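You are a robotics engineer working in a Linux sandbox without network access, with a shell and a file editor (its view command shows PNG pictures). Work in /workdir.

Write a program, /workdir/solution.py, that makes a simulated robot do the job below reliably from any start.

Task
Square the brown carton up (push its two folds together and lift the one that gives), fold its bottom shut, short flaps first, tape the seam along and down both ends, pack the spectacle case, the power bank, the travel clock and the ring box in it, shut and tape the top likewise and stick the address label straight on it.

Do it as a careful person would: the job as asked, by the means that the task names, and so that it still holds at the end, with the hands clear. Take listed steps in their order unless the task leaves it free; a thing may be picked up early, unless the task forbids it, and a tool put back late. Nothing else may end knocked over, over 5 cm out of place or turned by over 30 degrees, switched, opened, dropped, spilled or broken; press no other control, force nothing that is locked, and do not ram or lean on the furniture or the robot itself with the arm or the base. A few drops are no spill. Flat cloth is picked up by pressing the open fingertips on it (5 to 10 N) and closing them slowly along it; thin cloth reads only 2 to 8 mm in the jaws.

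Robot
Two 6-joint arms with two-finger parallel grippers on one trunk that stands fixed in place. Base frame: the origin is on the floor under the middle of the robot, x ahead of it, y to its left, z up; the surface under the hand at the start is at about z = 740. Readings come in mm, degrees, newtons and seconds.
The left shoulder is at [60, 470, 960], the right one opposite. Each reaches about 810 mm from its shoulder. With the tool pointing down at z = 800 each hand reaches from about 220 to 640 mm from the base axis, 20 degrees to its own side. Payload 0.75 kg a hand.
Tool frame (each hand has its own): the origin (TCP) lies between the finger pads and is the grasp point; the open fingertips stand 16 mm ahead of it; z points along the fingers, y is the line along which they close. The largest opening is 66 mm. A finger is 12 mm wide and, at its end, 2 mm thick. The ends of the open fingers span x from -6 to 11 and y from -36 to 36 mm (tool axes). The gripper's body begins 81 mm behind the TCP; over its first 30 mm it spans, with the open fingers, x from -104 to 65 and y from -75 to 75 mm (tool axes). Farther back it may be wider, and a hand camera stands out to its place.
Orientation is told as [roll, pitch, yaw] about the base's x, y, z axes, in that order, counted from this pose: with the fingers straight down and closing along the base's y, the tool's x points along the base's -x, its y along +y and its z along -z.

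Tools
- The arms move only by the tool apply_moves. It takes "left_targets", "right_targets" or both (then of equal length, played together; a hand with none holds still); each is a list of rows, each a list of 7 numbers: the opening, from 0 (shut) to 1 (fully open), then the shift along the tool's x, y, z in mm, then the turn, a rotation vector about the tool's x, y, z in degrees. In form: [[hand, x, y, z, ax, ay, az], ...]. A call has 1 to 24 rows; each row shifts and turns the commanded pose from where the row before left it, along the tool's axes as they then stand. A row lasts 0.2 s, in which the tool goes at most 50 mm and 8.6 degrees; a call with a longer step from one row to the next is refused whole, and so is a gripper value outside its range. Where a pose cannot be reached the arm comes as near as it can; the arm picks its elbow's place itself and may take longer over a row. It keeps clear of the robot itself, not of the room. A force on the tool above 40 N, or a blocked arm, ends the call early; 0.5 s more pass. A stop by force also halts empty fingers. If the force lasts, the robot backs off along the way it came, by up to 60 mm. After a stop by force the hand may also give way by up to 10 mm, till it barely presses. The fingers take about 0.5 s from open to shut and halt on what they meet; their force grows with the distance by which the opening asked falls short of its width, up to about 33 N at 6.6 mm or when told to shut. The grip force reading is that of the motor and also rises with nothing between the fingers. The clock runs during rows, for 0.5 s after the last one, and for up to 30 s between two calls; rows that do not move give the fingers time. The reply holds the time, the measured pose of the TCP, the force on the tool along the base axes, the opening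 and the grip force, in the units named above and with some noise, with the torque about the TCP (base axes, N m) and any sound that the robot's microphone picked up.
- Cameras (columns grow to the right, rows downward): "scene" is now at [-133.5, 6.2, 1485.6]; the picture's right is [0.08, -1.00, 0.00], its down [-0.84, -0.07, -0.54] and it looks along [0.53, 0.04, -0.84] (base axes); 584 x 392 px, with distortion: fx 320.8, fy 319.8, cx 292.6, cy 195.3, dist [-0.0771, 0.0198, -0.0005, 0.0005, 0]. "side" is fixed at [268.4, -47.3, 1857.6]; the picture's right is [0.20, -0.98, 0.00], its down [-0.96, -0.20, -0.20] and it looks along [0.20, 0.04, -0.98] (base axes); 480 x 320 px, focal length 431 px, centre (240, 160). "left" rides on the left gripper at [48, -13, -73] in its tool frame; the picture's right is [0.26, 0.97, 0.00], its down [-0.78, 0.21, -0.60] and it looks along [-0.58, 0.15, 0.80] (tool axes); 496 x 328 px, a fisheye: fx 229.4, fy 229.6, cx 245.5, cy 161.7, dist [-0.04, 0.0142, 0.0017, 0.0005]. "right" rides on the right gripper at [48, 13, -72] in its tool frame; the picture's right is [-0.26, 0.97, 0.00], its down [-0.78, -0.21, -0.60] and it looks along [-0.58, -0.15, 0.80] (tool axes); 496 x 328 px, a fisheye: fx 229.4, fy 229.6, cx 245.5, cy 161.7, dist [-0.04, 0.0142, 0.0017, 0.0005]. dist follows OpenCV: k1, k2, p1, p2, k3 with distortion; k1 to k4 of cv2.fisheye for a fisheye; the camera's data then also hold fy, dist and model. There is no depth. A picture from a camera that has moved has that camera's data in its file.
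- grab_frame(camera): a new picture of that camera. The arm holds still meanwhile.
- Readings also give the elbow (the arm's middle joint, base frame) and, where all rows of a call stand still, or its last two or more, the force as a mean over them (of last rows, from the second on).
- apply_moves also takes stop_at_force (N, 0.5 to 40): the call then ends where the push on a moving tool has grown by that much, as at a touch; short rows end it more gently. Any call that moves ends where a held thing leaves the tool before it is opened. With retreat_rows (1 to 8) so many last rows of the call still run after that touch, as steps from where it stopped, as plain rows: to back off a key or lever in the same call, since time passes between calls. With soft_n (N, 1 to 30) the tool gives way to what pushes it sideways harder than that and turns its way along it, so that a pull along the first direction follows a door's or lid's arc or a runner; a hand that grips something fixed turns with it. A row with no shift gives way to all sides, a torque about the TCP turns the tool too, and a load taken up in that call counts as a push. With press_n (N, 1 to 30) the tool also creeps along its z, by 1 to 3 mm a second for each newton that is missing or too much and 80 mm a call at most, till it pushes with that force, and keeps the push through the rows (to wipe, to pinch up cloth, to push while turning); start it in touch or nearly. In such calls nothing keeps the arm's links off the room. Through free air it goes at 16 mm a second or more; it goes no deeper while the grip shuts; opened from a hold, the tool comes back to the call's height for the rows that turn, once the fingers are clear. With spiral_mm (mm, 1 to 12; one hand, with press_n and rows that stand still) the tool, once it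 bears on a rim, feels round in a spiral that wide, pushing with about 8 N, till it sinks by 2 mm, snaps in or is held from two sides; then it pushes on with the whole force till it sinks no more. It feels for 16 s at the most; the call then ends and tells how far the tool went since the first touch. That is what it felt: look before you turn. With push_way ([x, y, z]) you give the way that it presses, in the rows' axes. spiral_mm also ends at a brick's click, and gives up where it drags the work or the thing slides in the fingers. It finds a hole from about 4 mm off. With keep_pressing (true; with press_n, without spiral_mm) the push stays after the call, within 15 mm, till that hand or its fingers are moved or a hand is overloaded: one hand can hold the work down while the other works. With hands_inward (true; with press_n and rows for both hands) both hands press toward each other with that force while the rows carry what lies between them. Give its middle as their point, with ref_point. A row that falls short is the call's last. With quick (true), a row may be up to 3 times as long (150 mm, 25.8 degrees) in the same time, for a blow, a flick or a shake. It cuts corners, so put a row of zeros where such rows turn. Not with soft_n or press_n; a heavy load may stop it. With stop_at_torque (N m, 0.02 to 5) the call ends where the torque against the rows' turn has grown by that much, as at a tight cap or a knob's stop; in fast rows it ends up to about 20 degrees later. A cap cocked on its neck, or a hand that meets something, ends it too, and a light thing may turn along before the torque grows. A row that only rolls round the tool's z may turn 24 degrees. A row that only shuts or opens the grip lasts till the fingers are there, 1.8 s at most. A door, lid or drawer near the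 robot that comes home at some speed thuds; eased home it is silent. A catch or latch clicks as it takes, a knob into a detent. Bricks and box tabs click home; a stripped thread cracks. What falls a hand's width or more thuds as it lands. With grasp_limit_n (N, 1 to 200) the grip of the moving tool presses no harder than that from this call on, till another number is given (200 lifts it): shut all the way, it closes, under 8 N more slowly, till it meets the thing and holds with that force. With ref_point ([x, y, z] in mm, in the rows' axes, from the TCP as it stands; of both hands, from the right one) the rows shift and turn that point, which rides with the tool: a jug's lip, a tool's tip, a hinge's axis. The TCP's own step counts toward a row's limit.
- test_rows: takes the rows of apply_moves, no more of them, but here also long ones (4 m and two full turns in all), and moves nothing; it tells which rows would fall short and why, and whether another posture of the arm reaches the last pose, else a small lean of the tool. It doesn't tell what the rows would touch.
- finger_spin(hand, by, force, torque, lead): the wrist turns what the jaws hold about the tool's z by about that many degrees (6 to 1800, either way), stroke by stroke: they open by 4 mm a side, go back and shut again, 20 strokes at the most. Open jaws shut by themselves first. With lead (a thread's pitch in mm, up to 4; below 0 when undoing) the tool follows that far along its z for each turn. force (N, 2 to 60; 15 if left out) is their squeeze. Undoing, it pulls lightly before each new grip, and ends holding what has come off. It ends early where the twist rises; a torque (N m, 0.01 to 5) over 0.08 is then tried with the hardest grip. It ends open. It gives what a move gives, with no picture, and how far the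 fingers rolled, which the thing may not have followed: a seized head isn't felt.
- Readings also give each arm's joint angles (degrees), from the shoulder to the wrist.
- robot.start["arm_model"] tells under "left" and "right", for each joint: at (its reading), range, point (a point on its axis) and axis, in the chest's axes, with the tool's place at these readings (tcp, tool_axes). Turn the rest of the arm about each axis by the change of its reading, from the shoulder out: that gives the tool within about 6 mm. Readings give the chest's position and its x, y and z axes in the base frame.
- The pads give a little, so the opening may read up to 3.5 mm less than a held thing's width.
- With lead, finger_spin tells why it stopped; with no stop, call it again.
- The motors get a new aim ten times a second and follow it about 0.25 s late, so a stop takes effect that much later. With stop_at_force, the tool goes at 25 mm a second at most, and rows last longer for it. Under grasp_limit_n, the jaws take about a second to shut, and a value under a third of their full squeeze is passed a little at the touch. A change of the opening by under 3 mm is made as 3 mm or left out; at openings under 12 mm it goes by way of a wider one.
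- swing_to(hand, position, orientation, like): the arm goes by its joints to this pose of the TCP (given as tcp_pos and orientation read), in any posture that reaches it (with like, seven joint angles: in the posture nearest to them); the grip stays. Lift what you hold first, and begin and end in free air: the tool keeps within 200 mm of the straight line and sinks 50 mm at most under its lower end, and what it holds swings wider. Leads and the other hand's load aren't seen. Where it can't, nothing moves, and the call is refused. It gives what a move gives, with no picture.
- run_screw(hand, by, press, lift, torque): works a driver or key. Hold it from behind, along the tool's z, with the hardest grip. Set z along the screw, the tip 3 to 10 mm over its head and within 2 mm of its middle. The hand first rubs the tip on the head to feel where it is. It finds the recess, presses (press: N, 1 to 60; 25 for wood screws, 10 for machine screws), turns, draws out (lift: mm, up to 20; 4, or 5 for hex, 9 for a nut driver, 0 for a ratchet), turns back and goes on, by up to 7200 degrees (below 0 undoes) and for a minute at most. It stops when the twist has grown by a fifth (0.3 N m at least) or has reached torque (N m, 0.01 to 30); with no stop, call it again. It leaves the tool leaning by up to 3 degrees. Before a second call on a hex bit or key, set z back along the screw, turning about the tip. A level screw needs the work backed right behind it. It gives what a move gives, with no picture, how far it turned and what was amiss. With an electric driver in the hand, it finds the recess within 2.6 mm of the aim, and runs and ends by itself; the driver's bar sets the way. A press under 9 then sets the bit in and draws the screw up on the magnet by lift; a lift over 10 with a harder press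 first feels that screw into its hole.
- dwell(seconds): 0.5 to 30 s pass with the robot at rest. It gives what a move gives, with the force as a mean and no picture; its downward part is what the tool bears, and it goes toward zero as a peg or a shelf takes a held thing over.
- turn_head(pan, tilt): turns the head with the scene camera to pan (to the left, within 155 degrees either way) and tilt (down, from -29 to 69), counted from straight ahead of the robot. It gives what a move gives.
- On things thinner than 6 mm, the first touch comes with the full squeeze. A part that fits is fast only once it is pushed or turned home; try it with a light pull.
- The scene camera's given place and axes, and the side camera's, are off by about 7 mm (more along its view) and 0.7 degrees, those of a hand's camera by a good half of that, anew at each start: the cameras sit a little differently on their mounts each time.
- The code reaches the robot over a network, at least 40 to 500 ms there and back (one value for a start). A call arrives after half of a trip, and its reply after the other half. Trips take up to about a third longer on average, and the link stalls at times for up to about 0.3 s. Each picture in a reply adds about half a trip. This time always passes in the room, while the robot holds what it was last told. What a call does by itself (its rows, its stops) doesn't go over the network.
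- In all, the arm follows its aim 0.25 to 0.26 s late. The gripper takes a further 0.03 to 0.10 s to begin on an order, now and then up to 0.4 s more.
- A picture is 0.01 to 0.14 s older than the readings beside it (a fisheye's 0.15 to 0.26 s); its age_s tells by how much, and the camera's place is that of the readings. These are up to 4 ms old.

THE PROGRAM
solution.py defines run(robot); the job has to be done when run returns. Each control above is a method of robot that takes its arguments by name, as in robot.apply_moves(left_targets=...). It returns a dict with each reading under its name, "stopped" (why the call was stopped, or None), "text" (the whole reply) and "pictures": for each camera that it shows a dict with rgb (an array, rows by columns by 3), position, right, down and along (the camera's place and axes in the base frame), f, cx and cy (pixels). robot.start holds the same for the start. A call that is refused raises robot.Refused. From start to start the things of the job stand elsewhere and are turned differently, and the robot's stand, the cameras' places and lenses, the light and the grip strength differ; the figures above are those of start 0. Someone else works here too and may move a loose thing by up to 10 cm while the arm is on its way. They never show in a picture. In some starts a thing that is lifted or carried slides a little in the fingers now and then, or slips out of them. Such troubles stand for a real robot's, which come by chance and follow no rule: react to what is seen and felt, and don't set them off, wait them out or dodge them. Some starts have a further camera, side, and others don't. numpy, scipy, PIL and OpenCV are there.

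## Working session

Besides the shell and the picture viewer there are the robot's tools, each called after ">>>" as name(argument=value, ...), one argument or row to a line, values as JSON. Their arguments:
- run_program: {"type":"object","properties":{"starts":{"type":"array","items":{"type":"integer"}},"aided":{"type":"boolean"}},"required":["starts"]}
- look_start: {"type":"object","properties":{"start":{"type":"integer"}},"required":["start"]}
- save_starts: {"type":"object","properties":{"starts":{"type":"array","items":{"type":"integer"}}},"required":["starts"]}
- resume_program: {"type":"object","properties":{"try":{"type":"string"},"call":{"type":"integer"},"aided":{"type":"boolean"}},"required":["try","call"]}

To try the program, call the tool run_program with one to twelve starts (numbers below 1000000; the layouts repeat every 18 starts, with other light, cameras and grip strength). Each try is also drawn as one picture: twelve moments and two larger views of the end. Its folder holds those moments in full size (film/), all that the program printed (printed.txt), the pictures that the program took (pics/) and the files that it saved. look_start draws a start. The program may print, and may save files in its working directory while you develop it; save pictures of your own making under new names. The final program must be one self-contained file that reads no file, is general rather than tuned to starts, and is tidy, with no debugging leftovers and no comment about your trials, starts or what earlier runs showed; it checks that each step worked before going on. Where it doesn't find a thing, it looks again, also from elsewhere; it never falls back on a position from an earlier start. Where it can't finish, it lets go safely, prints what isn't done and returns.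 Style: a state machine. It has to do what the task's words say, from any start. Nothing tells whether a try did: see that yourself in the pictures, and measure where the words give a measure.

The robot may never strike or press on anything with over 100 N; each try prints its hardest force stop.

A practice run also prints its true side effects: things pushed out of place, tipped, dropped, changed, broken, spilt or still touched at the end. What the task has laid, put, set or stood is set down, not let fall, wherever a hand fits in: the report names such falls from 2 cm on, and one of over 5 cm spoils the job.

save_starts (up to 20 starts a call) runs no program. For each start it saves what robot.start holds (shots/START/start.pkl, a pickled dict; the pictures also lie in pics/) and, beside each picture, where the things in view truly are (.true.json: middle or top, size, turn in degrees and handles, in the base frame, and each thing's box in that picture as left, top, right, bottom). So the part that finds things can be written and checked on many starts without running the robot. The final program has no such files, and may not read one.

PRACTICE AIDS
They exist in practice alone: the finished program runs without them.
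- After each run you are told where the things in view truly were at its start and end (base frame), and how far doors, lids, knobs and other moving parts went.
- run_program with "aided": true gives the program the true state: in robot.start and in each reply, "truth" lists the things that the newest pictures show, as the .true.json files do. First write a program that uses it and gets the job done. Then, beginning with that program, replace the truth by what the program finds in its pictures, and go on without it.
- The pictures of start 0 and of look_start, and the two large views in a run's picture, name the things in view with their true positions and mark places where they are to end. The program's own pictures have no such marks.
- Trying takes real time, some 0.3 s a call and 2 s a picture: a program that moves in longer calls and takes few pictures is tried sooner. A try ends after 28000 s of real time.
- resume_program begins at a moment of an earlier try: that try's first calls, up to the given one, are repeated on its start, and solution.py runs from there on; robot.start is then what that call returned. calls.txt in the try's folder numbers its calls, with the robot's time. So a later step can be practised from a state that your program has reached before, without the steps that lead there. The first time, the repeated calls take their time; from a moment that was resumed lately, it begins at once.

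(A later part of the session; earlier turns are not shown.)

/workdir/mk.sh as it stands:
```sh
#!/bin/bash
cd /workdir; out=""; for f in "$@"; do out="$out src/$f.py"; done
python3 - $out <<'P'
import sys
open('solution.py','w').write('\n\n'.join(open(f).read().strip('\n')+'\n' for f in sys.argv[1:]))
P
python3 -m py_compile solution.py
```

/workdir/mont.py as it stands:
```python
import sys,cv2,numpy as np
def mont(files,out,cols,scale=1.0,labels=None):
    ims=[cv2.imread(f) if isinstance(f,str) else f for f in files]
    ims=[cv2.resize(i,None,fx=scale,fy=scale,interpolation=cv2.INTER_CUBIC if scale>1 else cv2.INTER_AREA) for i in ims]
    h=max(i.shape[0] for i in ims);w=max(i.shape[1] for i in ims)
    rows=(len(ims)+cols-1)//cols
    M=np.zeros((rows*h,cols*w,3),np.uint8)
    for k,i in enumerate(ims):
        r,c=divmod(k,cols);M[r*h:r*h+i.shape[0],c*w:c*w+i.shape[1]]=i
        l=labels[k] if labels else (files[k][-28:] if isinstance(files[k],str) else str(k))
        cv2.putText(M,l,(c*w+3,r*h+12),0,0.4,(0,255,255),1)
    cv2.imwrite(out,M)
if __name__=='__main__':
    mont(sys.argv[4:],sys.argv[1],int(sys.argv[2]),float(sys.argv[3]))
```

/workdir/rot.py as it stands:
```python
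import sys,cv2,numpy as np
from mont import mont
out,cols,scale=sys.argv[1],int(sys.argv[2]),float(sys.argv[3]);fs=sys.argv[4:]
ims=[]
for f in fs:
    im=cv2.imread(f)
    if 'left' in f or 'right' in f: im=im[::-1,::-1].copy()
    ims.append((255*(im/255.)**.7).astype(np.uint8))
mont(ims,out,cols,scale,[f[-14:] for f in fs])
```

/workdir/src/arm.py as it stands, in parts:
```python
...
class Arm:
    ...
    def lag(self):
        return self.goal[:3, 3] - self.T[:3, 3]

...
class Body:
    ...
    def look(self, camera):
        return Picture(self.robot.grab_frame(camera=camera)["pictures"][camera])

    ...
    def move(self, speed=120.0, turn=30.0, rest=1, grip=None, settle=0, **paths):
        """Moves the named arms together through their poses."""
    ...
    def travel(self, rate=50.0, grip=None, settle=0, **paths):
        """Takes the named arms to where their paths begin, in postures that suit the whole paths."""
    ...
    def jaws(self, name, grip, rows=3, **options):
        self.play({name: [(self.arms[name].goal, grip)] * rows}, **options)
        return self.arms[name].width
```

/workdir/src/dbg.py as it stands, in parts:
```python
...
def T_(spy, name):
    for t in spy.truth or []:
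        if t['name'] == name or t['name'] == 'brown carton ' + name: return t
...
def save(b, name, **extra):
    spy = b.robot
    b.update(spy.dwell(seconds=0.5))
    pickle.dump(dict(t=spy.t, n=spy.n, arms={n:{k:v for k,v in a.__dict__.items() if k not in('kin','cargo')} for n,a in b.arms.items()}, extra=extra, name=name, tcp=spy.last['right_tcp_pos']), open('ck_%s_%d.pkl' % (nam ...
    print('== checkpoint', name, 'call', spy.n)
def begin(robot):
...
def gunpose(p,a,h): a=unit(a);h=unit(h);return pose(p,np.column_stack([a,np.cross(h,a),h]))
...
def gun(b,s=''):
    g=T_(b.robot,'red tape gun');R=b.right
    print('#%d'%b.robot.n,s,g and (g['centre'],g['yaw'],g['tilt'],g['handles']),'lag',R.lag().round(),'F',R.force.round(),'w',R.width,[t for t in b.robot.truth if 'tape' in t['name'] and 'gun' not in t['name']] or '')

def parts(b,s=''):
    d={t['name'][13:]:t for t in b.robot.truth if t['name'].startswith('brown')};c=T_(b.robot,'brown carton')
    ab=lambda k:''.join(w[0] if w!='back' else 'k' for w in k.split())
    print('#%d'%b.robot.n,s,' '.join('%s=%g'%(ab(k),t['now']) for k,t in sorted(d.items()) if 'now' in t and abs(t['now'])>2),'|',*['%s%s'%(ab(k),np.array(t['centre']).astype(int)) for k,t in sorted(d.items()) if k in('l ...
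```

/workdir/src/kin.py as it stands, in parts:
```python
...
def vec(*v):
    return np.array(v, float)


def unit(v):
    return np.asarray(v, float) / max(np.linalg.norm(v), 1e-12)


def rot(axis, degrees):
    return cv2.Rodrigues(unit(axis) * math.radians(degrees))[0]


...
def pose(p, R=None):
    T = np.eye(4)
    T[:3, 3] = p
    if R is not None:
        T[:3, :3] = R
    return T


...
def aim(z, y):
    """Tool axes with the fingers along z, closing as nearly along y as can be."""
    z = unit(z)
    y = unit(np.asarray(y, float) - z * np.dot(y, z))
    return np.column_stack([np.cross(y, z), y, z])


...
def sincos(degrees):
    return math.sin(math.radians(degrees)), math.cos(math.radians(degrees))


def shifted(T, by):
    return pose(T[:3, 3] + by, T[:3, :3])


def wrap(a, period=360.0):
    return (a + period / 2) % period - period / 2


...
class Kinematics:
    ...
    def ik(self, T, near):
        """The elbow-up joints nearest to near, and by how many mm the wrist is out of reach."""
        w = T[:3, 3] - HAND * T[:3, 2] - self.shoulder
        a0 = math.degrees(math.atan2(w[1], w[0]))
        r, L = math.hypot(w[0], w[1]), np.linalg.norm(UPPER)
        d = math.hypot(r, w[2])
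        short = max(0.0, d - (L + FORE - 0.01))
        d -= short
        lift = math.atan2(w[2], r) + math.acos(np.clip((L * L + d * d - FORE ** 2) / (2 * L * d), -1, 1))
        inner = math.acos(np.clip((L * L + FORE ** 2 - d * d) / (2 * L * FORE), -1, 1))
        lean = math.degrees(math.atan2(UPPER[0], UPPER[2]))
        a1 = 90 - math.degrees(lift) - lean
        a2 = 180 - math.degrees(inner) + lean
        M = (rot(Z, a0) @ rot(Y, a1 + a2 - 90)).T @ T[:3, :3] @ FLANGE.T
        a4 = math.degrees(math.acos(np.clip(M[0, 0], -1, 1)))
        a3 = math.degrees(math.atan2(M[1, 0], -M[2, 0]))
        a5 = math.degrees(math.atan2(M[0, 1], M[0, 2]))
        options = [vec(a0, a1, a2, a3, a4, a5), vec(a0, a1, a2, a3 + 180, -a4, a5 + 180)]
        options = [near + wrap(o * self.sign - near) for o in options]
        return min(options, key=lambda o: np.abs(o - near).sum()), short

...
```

```bash
cd /workdir; ls runs/039*/pics | grep png | tr '\n' ' '; f=($(ls runs/039*/pics/*.png)); python3 rot.py v/m.png 3 1.0 ${f[1]} ${f[2]} ${f[3]} ${f[4]} ${f[6]} runs/039*/film/11*
```

```text
148_scene.png 154_left.png 155_right.png 161_scene.png 163_scene.png 165_scene.png 167_scene.png 169_scene.png 
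```

View /workdir/v/m.png

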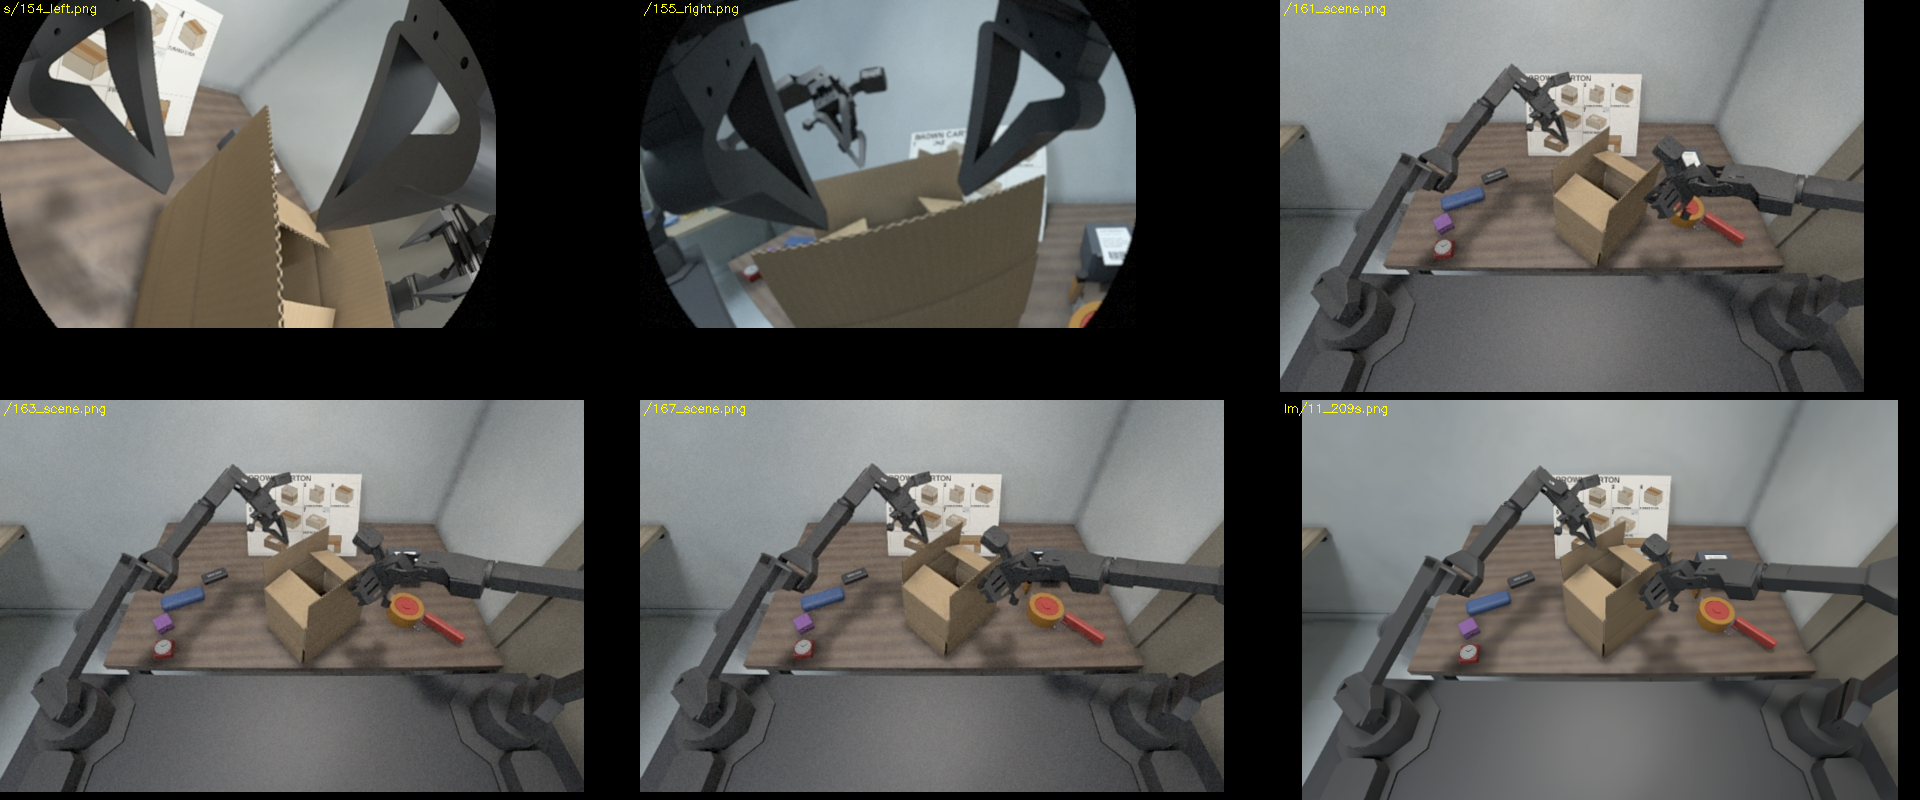

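```bash
cd /workdir
sed -i 's/short = max(0.0, d - (L + FORE - 0.01))/short = max(0.0, d - (L + FORE - 3))/' src/kin.py
cat > src/e15.py <<'E'
def where(b):
    l,r=T_(b.robot,'left wall'),T_(b.robot,'right wall');v=np.subtract(l['centre'],r['centre'])
    return np.add(l['centre'],r['centre'])/2,math.degrees(math.atan2(v[1],v[0]))
def shortfold(B,s,a,r=45):
    sn,cs=sincos(a)
    z=unit(vec(-s*math.tan(math.radians(12)),-math.tan(math.radians(28)),-1))
    p=vec(s*(118-r*sn+4*cs),-45,-3+r*cs+4*sn)
    Rm=aim(z,X)
    if Rm[1,0]<0: Rm=aim(z,-X)
    return B@pose(p-16*z,Rm)
def longfold(B,s,a,x=20,r=60):
    sn,cs=sincos(a)
    z=unit(vec(-.8,.7,-1) if s<0 else vec(0,-.84,-1))
    p=vec(x,s*(83-r*sn+4*cs),r*cs+4*sn)
    return B@pose(p-16*z,aim(z,np.cross(Z,z)))
def run(robot):
    b,ck,ex=begin(robot);L,R=b.left,b.right
    b.look('scene');c,az=where(b);B=pose((c[0],c[1],926.5),rot(Z,az))
    b.obstacles['carton']=(shifted(B,-50*Z),vec(122,86,136))
    arc=lambda a0,a1:{a.name:[shortfold(B,s,x) for x in np.linspace(a0,a1,8)] for a,s in((L,1),(R,-1))}
    out={a.name:[shifted(shortfold(B,s,-10),B[:3,0]*s*30+60*Z),shifted(shortfold(B,s,-10),B[:3,0]*s*30)] for a,s in((L,1),(R,-1))}
    b.travel(grip=0,settle=2,**{n:out[n]+arc(0,140)[n] for n in out})
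    b.move(**out,settle=2)
    b.move(**arc(-10,105),speed=60,rest=2);b.look('scene');parts(b,'at')
    b.move(**arc(105,20),speed=60,rest=2)
    b.move(**{n:p[0] for n,p in out.items()});b.look('scene');parts(b,'up')
    save(b,'short',B=B)
    c,az=where(b);B=pose((c[0],c[1],926.5),rot(Z,az))
    arms=((L,-1),(R,1))
    arc=lambda a0,a1:{a.name:[longfold(B,s,x) for x in np.linspace(a0,a1,8)] for a,s in arms}
    out={a.name:[shifted(longfold(B,s,-10),B[:3,1]*s*20+30*Z),shifted(longfold(B,s,-10),B[:3,1]*s*20)] for a,s in arms}
    b.travel(grip=1,**{n:out[n]+arc(0,90)[n] for n in out});b.look('left');b.look('right')
    b.move(**out,grip=0,settle=2);b.look('scene');parts(b,'ready')
    a0=-10
    for a1 in(15,30,45,60,75,90):
        b.move(**arc(a0,a1),speed=40,rest=2);b.look('scene');parts(b,'at %d'%a1);a0=a1
    b.move(**{a.name:shifted(a.goal,-8*Z) for a in(L,R)});b.look('scene');parts(b,'pressed')
    b.move(**arc(90,25),speed=40,rest=2);b.look('scene');parts(b,'back')
    b.move(**{a.name:shifted(a.goal,30*Z+B[:3,1]*s*40) for a,s in arms},grip=1);b.look('scene');parts(b,'up');b.look('left');b.look('right')
    save(b,'long',B=B)
E
./mk.sh kin cam arm dbg e15
```

```text
(no output)
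```

>>> resume_program(
  try="037_start10",
  call=90,
  aided=true,
)

```text
start 10: the program crashed; ended at 204 s after 36 calls; force stops 0; side effects: parcel front bottom is still touched; parcel back bottom is still touched; picture: runs/040_start10/film.png
truly, at the start (base frame, mm): brown carton middle [445.0, 45.0, 742.0], turned -90.0 degrees; spectacle case middle [487.0, 369.0, 757.0], turned -67.0 degrees; brown carton inside top [400.0, 45.0, 828.0], turned -90.0 degrees; power bank middle [599.0, 281.0, 751.0], turned -61.0 degrees; travel clock middle [296.0, 381.0, 753.0], turned -83.0 degrees; ring box middle [384.0, 406.0, 757.0], turned -53.0 degrees; address label middle [605.0, -410.0, 815.0], turned -90.0 degrees; brown carton front bottom flap middle [351.0, 45.0, 742.0], turned to 0.0 degrees (shut 90.0, open 0.0); brown carton back bottom flap middle [351.0, -125.0, 752.0], turned to 0.0 degrees (shut 90.0, open 0.0); brown carton left bottom flap middle [355.0, 80.0, 749.0], turned to 0.0 degrees (shut 90.0, open 0.0); brown carton left wall middle [445.0, 80.0, 749.0], turned to 2.0 degrees (shut 90.0, open 0.0); brown carton back wall middle [445.0, -125.0, 752.0], turned to 178.0 degrees (shut 90.0, open 0.0); brown carton front top flap middle [539.0, 45.0, 742.0], turned to 0.0 degrees (shut 90.0, open 0.0); brown carton left top flap middle [535.0, 80.0, 749.0], turned to 0.0 degrees (shut 90.0, open 0.0); brown carton back top flap middle [539.0, -125.0, 752.0], turned to 0.0 degrees (shut 90.0, open 0.0); red tape gun middle [411.0, -396.0, 769.0], turned 45.0 degrees
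truly, at the end (base frame, mm): brown carton middle [373.0, -132.0, 876.0], turned -50.0 degrees; spectacle case middle [487.0, 369.0, 757.0], turned -67.0 degrees; brown carton inside top [439.0, -76.0, 921.0], turned -50.0 degrees; power bank middle [599.0, 281.0, 751.0], turned -61.0 degrees; travel clock middle [296.0, 381.0, 753.0], turned -83.0 degrees; ring box middle [384.0, 406.0, 757.0], turned -53.0 degrees; address label middle [605.0, -410.0, 815.0], turned -90.0 degrees; brown carton front bottom flap middle [375.0, -130.0, 970.0], turned to 3.3 degrees (shut 90.0, open 0.0); brown carton back bottom flap middle [503.0, -22.0, 970.0], turned to 3.6 degrees (shut 90.0, open 0.0); brown carton left bottom flap middle [383.0, -9.0, 949.0], turned to 53.3 degrees (shut 90.0, open 0.0); brown carton back wall middle [505.0, -20.0, 876.0], turned to 90.0 degrees (shut 90.0, open 0.0); brown carton right bottom flap middle [496.0, -144.0, 951.0], turned to 50.1 degrees (shut 90.0, open 0.0); brown carton left wall middle [361.0, 17.0, 876.0], turned to 90.0 degrees (shut 90.0, open 0.0); brown carton front top flap middle [372.0, -133.0, 783.0], turned to -1.2 degrees (shut 90.0, open 0.0); brown carton right wall middle [518.0, -169.0, 876.0], turned to 90.0 degrees (shut 90.0, open 0.0); brown carton back top flap middle [504.0, -21.0, 783.0], turned to 2.8 degrees (shut 90.0, open 0.0)
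truly, parts that move: brown carton front bottom flap turns from 90 (shut) to 0 (open) degrees: 0 at the start, -1.5 to 3.7 on the way, 3.3 at the end; brown carton back bottom flap turns from 90 (shut) to 0 (open) degrees: 0 at the start, -1.4 to 3.7 on the way, 3.6 at the end; brown carton left bottom flap turns from 90 (shut) to 0 (open) degrees: 0 at the start, 0 to 103.3 on the way, 53.3 at the end; brown carton left wall turns from 90 (shut) to 0 (open) degrees: 2 at the start, 2 to 90 on the way, 90 at the end; brown carton back wall turns from 90 (shut) to 0 (open) degrees: 178 at the start, 90 to 178 on the way, 90 at the end; brown carton front top flap turns from 90 (shut) to 0 (open) degrees: 0 at the start, -3.5 to 1 on the way, -1.2 at the end; brown carton left top flap turns from 90 (shut) to 0 (open) degrees: 0 at the start, 0 to 0 on the way, 0 at the end; brown carton back top flap turns from 90 (shut) to 0 (open) degrees: 0 at the start, 0 to 4.7 on the way, 2.8 at the end
resumed /workdir/runs/037_start10/ck_yawed_90.pkl
#102 at kw=92.2 lbf=103.3 lw=87.8 rbf=96.9 rw=87.8 | lw[313 -19 876] rw[ 494 -181  876] ([343.0, -163.0, 876.0], -42.0, 90) | l lag[ 0.  1. -9.] F[  5. -18.   9.] | r lag[-6.  2. -7.] F[ 5. -1.  9.]
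#105 up kw=92.3 lbf=53.3 lw=87.7 rbf=50.1 rw=87.7 | lw[312 -16 876] rw[ 493 -180  876] ([342.0, -160.0, 876.0], -42.0, 90) | l lag[0. 0. 3.] F[  7. -18.   4.] | r lag[ 1. -0.  1.] F[-17.  -7.  -7.]
== checkpoint short call 106
#119 ready ktf=2.3 kw=92.3 lbf=53.3 lw=87.7 rbf=50.1 rw=87.7 | lw[312 -16 876] rw[ 493 -180  876] ([342.0, -160.0, 876.0], -42.0, 90) | l lag[-0.  1. -1.] F[ 1. -1. -5.] | r lag[1. 0. 1.] F[-1. -0.  5.]
#121 at 15 kbf=3.5 kw=90.2 fbf=3.7 lbf=53.3 lw=89.8 rbf=50.1 rw=89.8 | lw[327   0 877] rw[ 491 -180  877] ([345.0, -148.0, 876.0], -48.0, 90) | l lag[-12.  -8.  -1.] F[14. -4.  1.] | r lag[4. 1. 3.] F[-12. -12.  -2.]
#123 at 30 kbf=3.7 ktf=3.6 kw=90 fbf=3.5 lbf=53.3 lw=90 rbf=50.1 rw=90 | lw[336   4 876] rw[ 500 -176  876] ([354.0, -145.0, 876.0], -48.0, 90) | l lag[-31. -22.  -6.] F[11. 12.  7.] | r lag[8. 4. 9.] F[-20. -22.  -0.]
#125 at 45 kbf=3.7 ktf=4.7 kw=90 fbf=3.5 ftf=-3.5 lbf=53.3 lw=90 rbf=50.1 rw=90 | lw[348  10 876] rw[ 509 -173  876] ([364.0, -139.0, 876.0], -49.0, 90) | l lag[-51. -35. -14.] F[21. 12. 12.] | r lag[11.  5. 10.] F[-24. -24.   0.]
stopped: stopped in row 4 (left hand): the arm was blocked (hand on something outside); the commanded pose is now the measured one
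Traceback (most recent call last):
  File "solution.py", line 557, in run
    b.move(**arc(a0,a1),speed=40,rest=2);b.look('scene');parts(b,'at %d'%a1);a0=a1
    ~~~~~~^^^^^^^^^^^^^^^^^^^^^^^^^^^^^^
  File "solution.py", line 347, in move
    done = self.play(steps, **options)
  File "solution.py", line 324, in play
    raise Failed("an arm was stopped")
<run_path>.Failed: an arm was stopped
```

```bash
cd /workdir
cat > src/e16.py <<'E'
def where(b):
    l,r=T_(b.robot,'left wall'),T_(b.robot,'right wall');v=np.subtract(l['centre'],r['centre'])
    return np.add(l['centre'],r['centre'])/2,math.degrees(math.atan2(v[1],v[0]))
def shortfold(B,s,a,r=45):
    sn,cs=sincos(a)
    z=unit(vec(-s*math.tan(math.radians(np.interp(a,(120,165),(12,-5)))),-math.tan(math.radians(28)),-1))
    p=vec(s*(122-r*sn+4*cs),-45,-3+r*cs+4*sn)
    Rm=aim(z,X)
    if Rm[1,0]<0: Rm=aim(z,-X)
    return B@pose(p-16*z,Rm)
def fl(b,s):
    b.look('scene');print('#%d t%.0f'%(b.robot.n,b.robot.t),s,[(T_(b.robot,n+' bottom flap') or {}).get('now') for n in('left','right','front','back')],*[a.lag().round() for a in b.arms.values()])
def run(robot):
    b,ck,ex=begin(robot);L,R=b.left,b.right
    b.look('scene');c,az=where(b);B=pose((c[0],c[1],926.5),rot(Z,az))
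    arc=lambda a0,a1:{a.name:[shortfold(B,s,x) for x in np.linspace(a0,a1,8)] for a,s in((L,1),(R,-1))}
    b.move(**arc(30,40),speed=60,rest=2)
    for hold in(0,0,0,10,30,90):
        b.move(**arc(40,120),speed=60,rest=2);fl(b,'at')
        for i in range(0,hold,30): b.robot.dwell(seconds=min(30,hold))
        b.move(**arc(120,40),speed=60,rest=2);fl(b,'held %d'%hold)
    b.robot.dwell(seconds=20);fl(b,'later')
    for top in (150,165,175):
        b.move(**arc(40,top),speed=60,rest=2);fl(b,'at')
        b.move(**arc(top,40),speed=60,rest=2);fl(b,'back')
    save(b,'deep',B=B)
E
./mk.sh kin cam arm dbg e16
```

```text
(no output)
```

>>> resume_program(
  try="040_start10",
  call=106,
  aided=true,
)

```text
start 10: the program ran to its end; ended at 377 s after 46 calls; force stops 0; side effects: none; picture: runs/041_start10/film.png
truly, at the start (base frame, mm): brown carton middle [445.0, 45.0, 742.0], turned -90.0 degrees; spectacle case middle [487.0, 369.0, 757.0], turned -67.0 degrees; brown carton inside top [400.0, 45.0, 828.0], turned -90.0 degrees; power bank middle [599.0, 281.0, 751.0], turned -61.0 degrees; travel clock middle [296.0, 381.0, 753.0], turned -83.0 degrees; ring box middle [384.0, 406.0, 757.0], turned -53.0 degrees; address label middle [605.0, -410.0, 815.0], turned -90.0 degrees; brown carton front bottom flap middle [351.0, 45.0, 742.0], turned to 0.0 degrees (shut 90.0, open 0.0); brown carton back bottom flap middle [351.0, -125.0, 752.0], turned to 0.0 degrees (shut 90.0, open 0.0); brown carton left bottom flap middle [355.0, 80.0, 749.0], turned to 0.0 degrees (shut 90.0, open 0.0); brown carton left wall middle [445.0, 80.0, 749.0], turned to 2.0 degrees (shut 90.0, open 0.0); brown carton back wall middle [445.0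, -125.0, 752.0], turned to 178.0 degrees (shut 90.0, open 0.0); brown carton front top flap middle [539.0, 45.0, 742.0], turned to 0.0 degrees (shut 90.0, open 0.0); brown carton left top flap middle [535.0, 80.0, 749.0], turned to 0.0 degrees (shut 90.0, open 0.0); brown carton back top flap middle [539.0, -125.0, 752.0], turned to 0.0 degrees (shut 90.0, open 0.0); red tape gun middle [411.0, -396.0, 769.0], turned 45.0 degrees
truly, at the end (base frame, mm): brown carton middle [340.0, -152.0, 876.0], turned -41.0 degrees; spectacle case middle [487.0, 369.0, 757.0], turned -67.0 degrees; brown carton inside top [397.0, -87.0, 921.0], turned -41.0 degrees; power bank middle [599.0, 281.0, 751.0], turned -61.0 degrees; travel clock middle [296.0, 381.0, 753.0], turned -83.0 degrees; ring box middle [384.0, 406.0, 757.0], turned -53.0 degrees; address label middle [605.0, -410.0, 815.0], turned -90.0 degrees; brown carton right bottom flap middle [459.0, -140.0, 923.0], turned to 89.9 degrees (shut 90.0, open 0.0); brown carton left bottom flap middle [339.0, -38.0, 921.0], turned to 92.7 degrees (shut 90.0, open 0.0); brown carton right wall middle [491.0, -169.0, 876.0], turned to 88.0 degrees (shut 90.0, open 0.0); brown carton left wall middle [308.0, -8.0, 876.0], turned to 88.0 degrees (shut 90.0, open 0.0); brown carton back bottom flap middle [459.0, -25.0, 970.0], turned to -1.2 degrees (shut 90.0, open 0.0); brown carton back wall middle [459.0, -26.0, 876.0], turned to 92.0 degrees (shut 90.0, open 0.0); brown carton front bottom flap middle [339.0, -153.0, 970.0], turned to -1.2 degrees (shut 90.0, open 0.0); brown carton right top flap middle [491.0, -169.0, 787.0], turned to -0.0 degrees (shut 90.0, open 0.0); brown carton left top flap middle [308.0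, -8.0, 787.0], turned to -0.0 degrees (shut 90.0, open 0.0)
truly, parts that move: brown carton front bottom flap turns from 90 (shut) to 0 (open) degrees: 0 at the start, -1.5 to 0.9 on the way, -1.2 at the end; brown carton back bottom flap turns from 90 (shut) to 0 (open) degrees: 0 at the start, -1.5 to 0 on the way, -1.2 at the end; brown carton left bottom flap turns from 90 (shut) to 0 (open) degrees: 0 at the start, 0 to 160.4 on the way, 92.7 at the end; brown carton left wall turns from 90 (shut) to 0 (open) degrees: 2 at the start, 2 to 89 on the way, 88 at the end; brown carton back wall turns from 90 (shut) to 0 (open) degrees: 178 at the start, 91 to 178 on the way, 92 at the end; brown carton front top flap turns from 90 (shut) to 0 (open) degrees: 0 at the start, 0 to 0 on the way, 0 at the end; brown carton left top flap turns from 90 (shut) to 0 (open) degrees: 0 at the start, 0 to 0 on the way, -0 at the end; brown carton back top flap turns from 90 (shut) to 0 (open) degrees: 0 at the start, 0 to 3.1 on the way, 2.3 at the end
resumed /workdir/runs/040_start10/ck_short_106.pkl
#110 t176 at [123.1, 113.4, -1.4, -1.4] [-3. -0. -6.] [-1. -4. -5.]
#112 t179 held 0 [64.3, 59.4, -1.4, -1.4] [-1. -0.  5.] [ 2. -2.  6.]
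#114 t181 at [124.7, 111.0, -1.5, -1.5] [-3.  0. -4.] [-0. -3. -8.]
#116 t184 held 0 [68.6, 62.0, -1.5, -1.5] [-1.  0.  7.] [ 3. -2.  5.]
#118 t186 at [124.1, 113.2, -1.4, -1.4] [-3.  0. -2.] [ 0. -3. -7.]
#120 t189 held 0 [70.7, 64.2, -1.4, -1.4] [-0.  0.  6.] [ 1. -1.  4.]
#122 t191 at [123.7, 114.6, None, -1.4] [-3. -1. -2.] [ 2. -4. -6.]
#125 t204 held 10 [73.9, 70.8, -1.4, -1.4] [-1.  0.  6.] [ 2. -1.  4.]
#127 t207 at [123.7, 116.1, -1.4, -1.4] [-2.  1. -2.] [ 1. -4. -5.]
#130 t240 held 30 [74.1, 73.3, -1.3, -1.3] [-1. -0.  6.] [ 1. -2.  4.]
#132 t242 at [125.4, 117.4, -1.3, -1.3] [-3. -1. -0.] [ 1. -4. -6.]
#137 t337 held 90 [75.5, 75.7, -1.2, -1.2] [-0.  0.  7.] [ 2. -1.  5.]
#139 t358 later [75.5, 75.7, -1.2, -1.2] [-0.  0.  7.] [ 2. -1.  5.]
#141 t361 at [147.4, 142.1, None, -1.2] [-5.  0. -3.] [ 4. -7. -7.]
#143 t363 back [82.9, 80.5, -1.2, -1.2] [-1. -1.  6.] [ 3. -2.  8.]
LIMIT left [ 66.5  62.6  22.6 -24.8 109.6 110.1] 6
#145 t366 at [160.4, 154.3, None, -1.2] [-4. -4. -3.] [  6. -13.  -8.]
#147 t369 back [95.2, 96.0, -1.2, -1.2] [-0.  2.  5.] [ 1. -1.  6.]
LIMIT left [ 66.8  62.3  22.6 -25.6 107.7 109.9] 2
#149 t372 at [159.7, 154.0, None, -1.2] [-9.  0. -7.] [ 12. -19. -11.]
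LIMIT left [ 66.8  62.3  22.6 -25.6 107.7 109.9] 2
#151 t375 back [92.7, 89.9, -1.2, -1.2] [-1. -1.  5.] [ 3. -1.  8.]
== checkpoint deep call 152
```

```bash
cd /workdir
cat > src/e17.py <<'E'
def where(b):
    l,r=T_(b.robot,'left wall'),T_(b.robot,'right wall');v=np.subtract(l['centre'],r['centre'])
    return np.add(l['centre'],r['centre'])/2,math.degrees(math.atan2(v[1],v[0]))
def fl(b,s):
    b.look('scene');c,az=where(b);print('#%d t%.0f'%(b.robot.n,b.robot.t),s,[(T_(b.robot,n+' bottom flap') or {}).get('now') for n in('left','right','front','back')],c,round(az),*[a.lag().round() for a in b.arms.values()])
def longfold(B,s,a,x=20,r=65):
    sn,cs=sincos(a)
    z=unit(vec(-.8,.7,-1) if s<0 else vec(0,-.84,-1))
    p=vec(x,s*(87-r*sn+4*cs),r*cs+4*sn)
    return B@pose(p-16*z,aim(z,np.cross(Z,z)))
def run(robot):
    b,ck,ex=begin(robot);L,R=b.left,b.right
    b.look('scene');c,az=where(b);B=pose((c[0],c[1],926.5),rot(Z,az))
    b.obstacles['carton']=(shifted(B,-50*Z),vec(122,86,136))
    b.move(**{a.name:shifted(a.goal,B[:3,0]*s*70+40*Z) for a,s in((L,1),(R,-1))})
    arms=((L,-1),(R,1))
    arc=lambda a0,a1:{a.name:[longfold(B,s,x) for x in np.linspace(a0,a1,8)] for a,s in arms}
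    out={a.name:[shifted(longfold(B,s,-10),B[:3,1]*s*20+30*Z),shifted(longfold(B,s,-10),B[:3,1]*s*20)] for a,s in arms}
    b.travel(grip=0,**{n:out[n]+arc(0,90)[n] for n in out})
    b.move(**out,grip=0,settle=2);fl(b,'ready')
    a0=-10
    for a1 in(10,20,30,40,50,60,75,90):
        b.move(**arc(a0,a1),speed=40,rest=2);fl(b,'at %d'%a1);a0=a1
    b.move(**{a.name:shifted(a.goal,-8*Z) for a in(L,R)});fl(b,'pressed')
    save(b,'held',B=B)
    b.move(**arc(90,25),speed=40,rest=2);fl(b,'back')
    b.move(**{a.name:shifted(a.goal,30*Z+B[:3,1]*s*40) for a,s in arms},grip=1);fl(b,'up');b.look('left');b.look('right')
    save(b,'long',B=B)
E
./mk.sh kin cam arm dbg e17
```

```text
(no output)
```

>>> resume_program(
  try="041_start10",
  call=143,
  aided=true,
)

```text
start 10: the program ran to its end; ended at 412 s after 38 calls; force stops 0; side effects: none; picture: runs/042_start10/film.png
truly, at the start (base frame, mm): brown carton middle [445.0, 45.0, 742.0], turned -90.0 degrees; spectacle case middle [487.0, 369.0, 757.0], turned -67.0 degrees; brown carton inside top [400.0, 45.0, 828.0], turned -90.0 degrees; power bank middle [599.0, 281.0, 751.0], turned -61.0 degrees; travel clock middle [296.0, 381.0, 753.0], turned -83.0 degrees; ring box middle [384.0, 406.0, 757.0], turned -53.0 degrees; address label middle [605.0, -410.0, 815.0], turned -90.0 degrees; brown carton front bottom flap middle [351.0, 45.0, 742.0], turned to 0.0 degrees (shut 90.0, open 0.0); brown carton back bottom flap middle [351.0, -125.0, 752.0], turned to 0.0 degrees (shut 90.0, open 0.0); brown carton left bottom flap middle [355.0, 80.0, 749.0], turned to 0.0 degrees (shut 90.0, open 0.0); brown carton left wall middle [445.0, 80.0, 749.0], turned to 2.0 degrees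 (shut 90.0, open 0.0); brown carton back wall middle [445.0, -125.0, 752.0], turned to 178.0 degrees (shut 90.0, open 0.0); brown carton front top flap middle [539.0, 45.0, 742.0], turned to 0.0 degrees (shut 90.0, open 0.0); brown carton left top flap middle [535.0, 80.0, 749.0], turned to 0.0 degrees (shut 90.0, open 0.0); brown carton back top flap middle [539.0, -125.0, 752.0], turned to 0.0 degrees (shut 90.0, open 0.0); red tape gun middle [411.0, -396.0, 769.0], turned 45.0 degrees
truly, at the end (base frame, mm): brown carton middle [393.0, -97.0, 876.0], turned -55.0 degrees; spectacle case middle [487.0, 369.0, 757.0], turned -67.0 degrees; brown carton inside top [464.0, -47.0, 921.0], turned -55.0 degrees; power bank middle [599.0, 281.0, 751.0], turned -61.0 degrees; travel clock middle [296.0, 381.0, 753.0], turned -83.0 degrees; ring box middle [384.0, 406.0, 757.0], turned -53.0 degrees; address label middle [605.0, -410.0, 815.0], turned -90.0 degrees; brown carton back bottom flap middle [511.0, -13.0, 959.0], turned to 43.2 degrees (shut 90.0, open 0.0); brown carton left bottom flap middle [419.0, 18.0, 925.0], turned to 87.2 degrees (shut 90.0, open 0.0); brown carton front bottom flap middle [411.0, -84.0, 964.0], turned to 31.1 degrees (shut 90.0, open 0.0); brown carton back wall middle [535.0, 3.0, 876.0], turned to 89.6 degrees (shut 90.0, open 0.0); brown carton right bottom flap middle [508.0, -112.0, 926.0], turned to 86.2 degrees (shut 90.0, open 0.0); brown carton left wall middle [395.0, 54.0, 876.0], turned to 90.4 degrees (shut 90.0, open 0.0); brown carton right wall middle [533.0, -147.0, 876.0], turned to 90.4 degrees (shut 90.0, open 0.0); brown carton left top flap middle [395.0, 54.0, 787.0], turned to -0.0 degrees (shut 90.0,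 open 0.0); brown carton back top flap middle [534.0, 3.0, 783.0], turned to 1.7 degrees (shut 90.0, open 0.0)
truly, parts that move: brown carton front bottom flap turns from 90 (shut) to 0 (open) degrees: 0 at the start, -1.5 to 60.5 on the way, 31.1 at the end; brown carton back bottom flap turns from 90 (shut) to 0 (open) degrees: 0 at the start, -1.5 to 84.9 on the way, 43.2 at the end; brown carton left bottom flap turns from 90 (shut) to 0 (open) degrees: 0 at the start, 0 to 147.4 on the way, 87.2 at the end; brown carton left wall turns from 90 (shut) to 0 (open) degrees: 2 at the start, 2 to 90.5 on the way, 90.4 at the end; brown carton back wall turns from 90 (shut) to 0 (open) degrees: 178 at the start, 89.5 to 178 on the way, 89.6 at the end; brown carton front top flap turns from 90 (shut) to 0 (open) degrees: 0 at the start, -10.7 to 0.4 on the way, -1.4 at the end; brown carton left top flap turns from 90 (shut) to 0 (open) degrees: 0 at the start, 0 to 0 on the way, -0 at the end; brown carton back top flap turns from 90 (shut) to 0 (open) degrees: 0 at the start, 0 to 13.1 on the way, 1.7 at the end
NO CHECKPOINT at 363.6
TIGHT left [-6, 279, 3]
#12 t388 ready [82.9, 80.5, -1.2, -1.2] [398.5 -88.5 876. ] 139 [-1. -0.  0.] [-1.  1.  0.]
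#14 t391 at 10 [82.9, 80.4, 2.4, 1.9] [401.5 -82.  876. ] 136 [-3. -3.  0.] [0. 0. 1.]
#16 t392 at 20 [82.8, 80.6, 9.8, 8.3] [403.5 -81.  876. ] 135 [-7. -6. -0.] [1. 0. 1.]
#18 t394 at 30 [82.8, 80.8, 14.9, 14.9] [406.5 -79.5 876. ] 134 [-11. -10.  -2.] [3. 1. 1.]
#20 t396 at 40 [82.7, 81.2, 16.3, 17.6] [412.5 -75.5 876. ] 133 [-22. -17.  -7.] [4. 3. 1.]
#22 t398 at 50 [82.9, 82.0, 17.9, 19.7] [419.5 -72.5 876. ] 131 [-34. -24. -13.] [6. 3. 1.]
#24 t399 at 60 [83.3, 82.9, 20.9, 22.2] [426.5 -69.  876. ] 130 [-44. -29. -21.] [ 6.  2. -1.]
#26 t401 at 75 [84.2, 84.1, 25.6, 25.9] [433.  -65.5 875. ] 129 [-53. -35. -33.] [  4.   1. -10.]
#28 t403 at 90 [89.3, 89.2, 56.0, 81.2] [430.5 -67.5 876. ] 129 [ 0.  1. -9.] [ -1.  -4. -16.]
#30 t404 pressed [89.5, 89.4, 60.4, 84.7] [431.  -66.5 875. ] 129 [  0.   1. -11.] [ -3.  -5. -22.]
== checkpoint held call 31
#33 t409 back [87.4, 86.2, 31.3, 43.9] [434.5 -53.5 876. ] 129 [ 3.  0. -0.] [-0. -0. -1.]
#35 t411 up [87.2, 86.2, 31.1, 43.2] [464.  -46.5 876. ] 124 [ 1. -1.  2.] [ 2.  0. -1.]
== checkpoint long call 38
```

```bash
cd /workdir
cat src/e8.py src/e9.py; python3 - <<'E'
import cv2
im=cv2.imread('/workdir/runs/037_start10/pics/099_right.png')
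E
ls v | head -50
```

```text
def run(robot):
    b,ck,ex=begin(robot);L,R=b.left,b.right
    g=math.radians(45);grip=pose((45,0,0),aim((math.sin(g),0,-math.cos(g)),(0,-1,0)))
    G=gunpose((357,-474,769),(1,1,0),Z);up=lambda T,d:pose(T[:3,3]+d*Z,T[:3,:3])
    m=-X
    if not ck:
        b.robot.turn_head(pan=-10,tilt=50)
        b.travel(right=up(G@grip,200),left=tip((430,60,850),dirn(-90,50),X));b.jaws('left',0);b.move(right=up(G@grip,50),settle=2);b.look('right');b.look('scene')
        b.move(right=G@grip,speed=50,settle=2);b.look('right');gun(b,'at')
        b.jaws('right',0,5);gun(b,'shut')
        R.push=vec(0,0,4)
        b.move(right=up(G@grip,40),speed=30,rest=3);gun(b,'40')
        b.move(right=up(G@grip,200),speed=50,rest=3);gun(b,'200');b.look('right');b.look('scene')
        b.robot.dwell(seconds=5);gun(b,'5s')
        b.travel(right=gun_at(vec(520,-130,860),m,0)@grip,rate=30);gun(b,'stood');b.look('scene');b.look('left');b.look('right')
        print(gun_at(vec(520,-130,860),m,0)[:3,3])
        b.move(left=tip((430,0,750),dirn(-90,50),X),speed=50)
        save(b,'stood')
    for z in (790,775,765,755):
        b.move(right=gun_at(vec(520,-130,z),m,0)@grip,speed=30,rest=3);gun(b,z)
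    b.look('left');b.look('scene')
    for x in (500,470,440,410,380):
        b.move(right=gun_at(vec(x,-130,755),m,0)@grip,speed=30,rest=3);gun(b,x);b.look('left')
    b.look('scene')
    b.move(right=gun_at(vec(380,-130,830),m,0)@grip,speed=30,rest=3);gun(b,'up');b.look('left');b.look('scene')
def run(robot):
    b,ck,ex=begin(robot);L,R=b.left,b.right
    g=math.radians(45);grip=pose((45,0,0),aim((math.sin(g),0,-math.cos(g)),(0,-1,0)))
    m=-X
    b.jaws('left',1)
    b.move(left=tip((500,-40,800),dirn(-90,45),X),speed=50)
    b.move(right=gun_at(vec(500,-100,835),m,0)@grip,speed=50,rest=3);gun(b,'close');b.look('left')
    b.move(right=gun_at(vec(500,-100,835),m,40)@grip,speed=50,rest=3);gun(b,'close');b.look('left')
    b.move(right=gun_at(vec(520,-130,790),m,40)@grip,left=tip((500,-40,775),dirn(-90,55),X),speed=50)
    for z in (770,760,750,742,735):
        b.move(right=gun_at(vec(520,-130,z),m,40)@grip,speed=30,rest=3);gun(b,z)
    b.look('left')
    for x in (500,480,460,440):
        b.move(right=gun_at(vec(x,-130,735),m,40)@grip,speed=30,rest=3);gun(b,x);b.look('left')
    b.look('scene')
    b.move(right=gun_at(vec(440,-130,790),m,40)@grip,speed=30,rest=3);gun(b,'up');b.look('left');b.look('scene')
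a.png
b.png
c.png
m.png
```

```bash
cd /workdir; cat >> src/dbg.py <<'E'
def where(b):
    l,r=T_(b.robot,'left wall'),T_(b.robot,'right wall')
    if not(l and r):
        c=T_(b.robot,'inside');return vec(*c['top'][:2],876),wrap(c['yaw']-45,180)+45 if 0 else (c['yaw']%180)
    v=np.subtract(l['centre'],r['centre'])
    return np.add(l['centre'],r['centre'])/2,math.degrees(math.atan2(v[1],v[0]))
def fl(b,s,end='bottom'):
    b.look('scene');c,az=where(b);print('#%d t%.0f'%(b.robot.n,b.robot.t),s,[(T_(b.robot,n+' %s flap'%end) or {}).get('now') for n in('left','right','front','back')],c[:2],round(az),*['%s F%s'%(a.lag().round(),a.force.round()) for a in b.arms.values()])
E
cat > src/e18.py <<'E'
def longfold(B,s,a,x=20,r=65):
    sn,cs=sincos(a)
    z=unit(vec(-.8,.7,-1) if s<0 else vec(0,-.84,-1))
    p=vec(x,s*(87-r*sn+4*cs),r*cs+4*sn)
    return B@pose(p-16*z,aim(z,np.cross(Z,z)))
def hold(B,x,h,t=20):
    sn,cs=sincos(t);z=vec(-sn,0,-cs)
    return B@pose(vec(x,0,h)-16*z,aim(z,-Y))
def run(robot):
    b,ck,ex=begin(robot);L,R=b.left,b.right
    b.look('scene');c,az=where(b);B=pose((c[0],c[1],926.5),rot(Z,az))
    b.obstacles['carton']=(shifted(B,-50*Z),vec(122,86,136))
    b.move(**{a.name:shifted(a.goal,B[:3,0]*s*70+40*Z) for a,s in((L,1),(R,-1))})
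    arms=((L,-1),(R,1))
    arc=lambda a0,a1:{a.name:[longfold(B,s,x) for x in np.linspace(a0,a1,8)] for a,s in arms}
    out={a.name:[shifted(longfold(B,s,-10),B[:3,1]*s*20+30*Z),shifted(longfold(B,s,-10),B[:3,1]*s*20)] for a,s in arms}
    b.travel(grip=0,**{n:out[n]+arc(0,90)[n] for n in out})
    b.move(**out,grip=0,settle=2);fl(b,'ready')
    a0=-10
    for a1 in(10,30,50,70,90):
        b.move(**arc(a0,a1),speed=40,rest=2);fl(b,'at %d'%a1);a0=a1
    b.move(**{a.name:shifted(a.goal,-10*Z) for a in(L,R)});fl(b,'pressed')
    b.robot.dwell(seconds=10);fl(b,'10s')
    b.move(**{a.name:[shifted(a.goal,10*Z)]+arc(90,35)[a.name] for a in(L,R)},speed=40,rest=2);fl(b,'back')
    b.move(**{a.name:shifted(a.goal,30*Z+B[:3,1]*s*50) for a,s in arms});fl(b,'up')
    save(b,'long',B=B)
    g=math.radians(45);grip=pose((45,0,0),aim((math.sin(g),0,-math.cos(g)),(0,-1,0)))
    G=gunpose((357,-474,769),(1,1,0),Z);up=lambda T,d:pose(T[:3,3]+d*Z,T[:3,:3])
    c,az=where(b);B=pose((c[0],c[1],926.5),rot(Z,az))
    b.obstacles['carton']=(shifted(B,-65*Z),vec(122,86,120))
    b.travel(right=[up(G@grip,100),G@grip],left=[hold(B,70,80),hold(B,70,0)],grip=1,settle=2);b.look('left')
    for h in(50,30,15,2,-6,-12):
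        b.move(left=hold(B,70,h),speed=40,rest=2);fl(b,'hold %d'%h)
    b.look('left')
    b.move(right=G@grip,speed=50,settle=2)
    b.jaws('right',0,5);gun(b,'shut')
    R.push=vec(0,0,4)
    b.move(right=up(G@grip,40),speed=30,rest=3)
    b.move(right=up(G@grip,200),speed=50,rest=3);b.look('scene');gun(b,'200')
    save(b,'gun',B=B)
E
./mk.sh kin cam arm dbg e18
```

```text
(no output)
```

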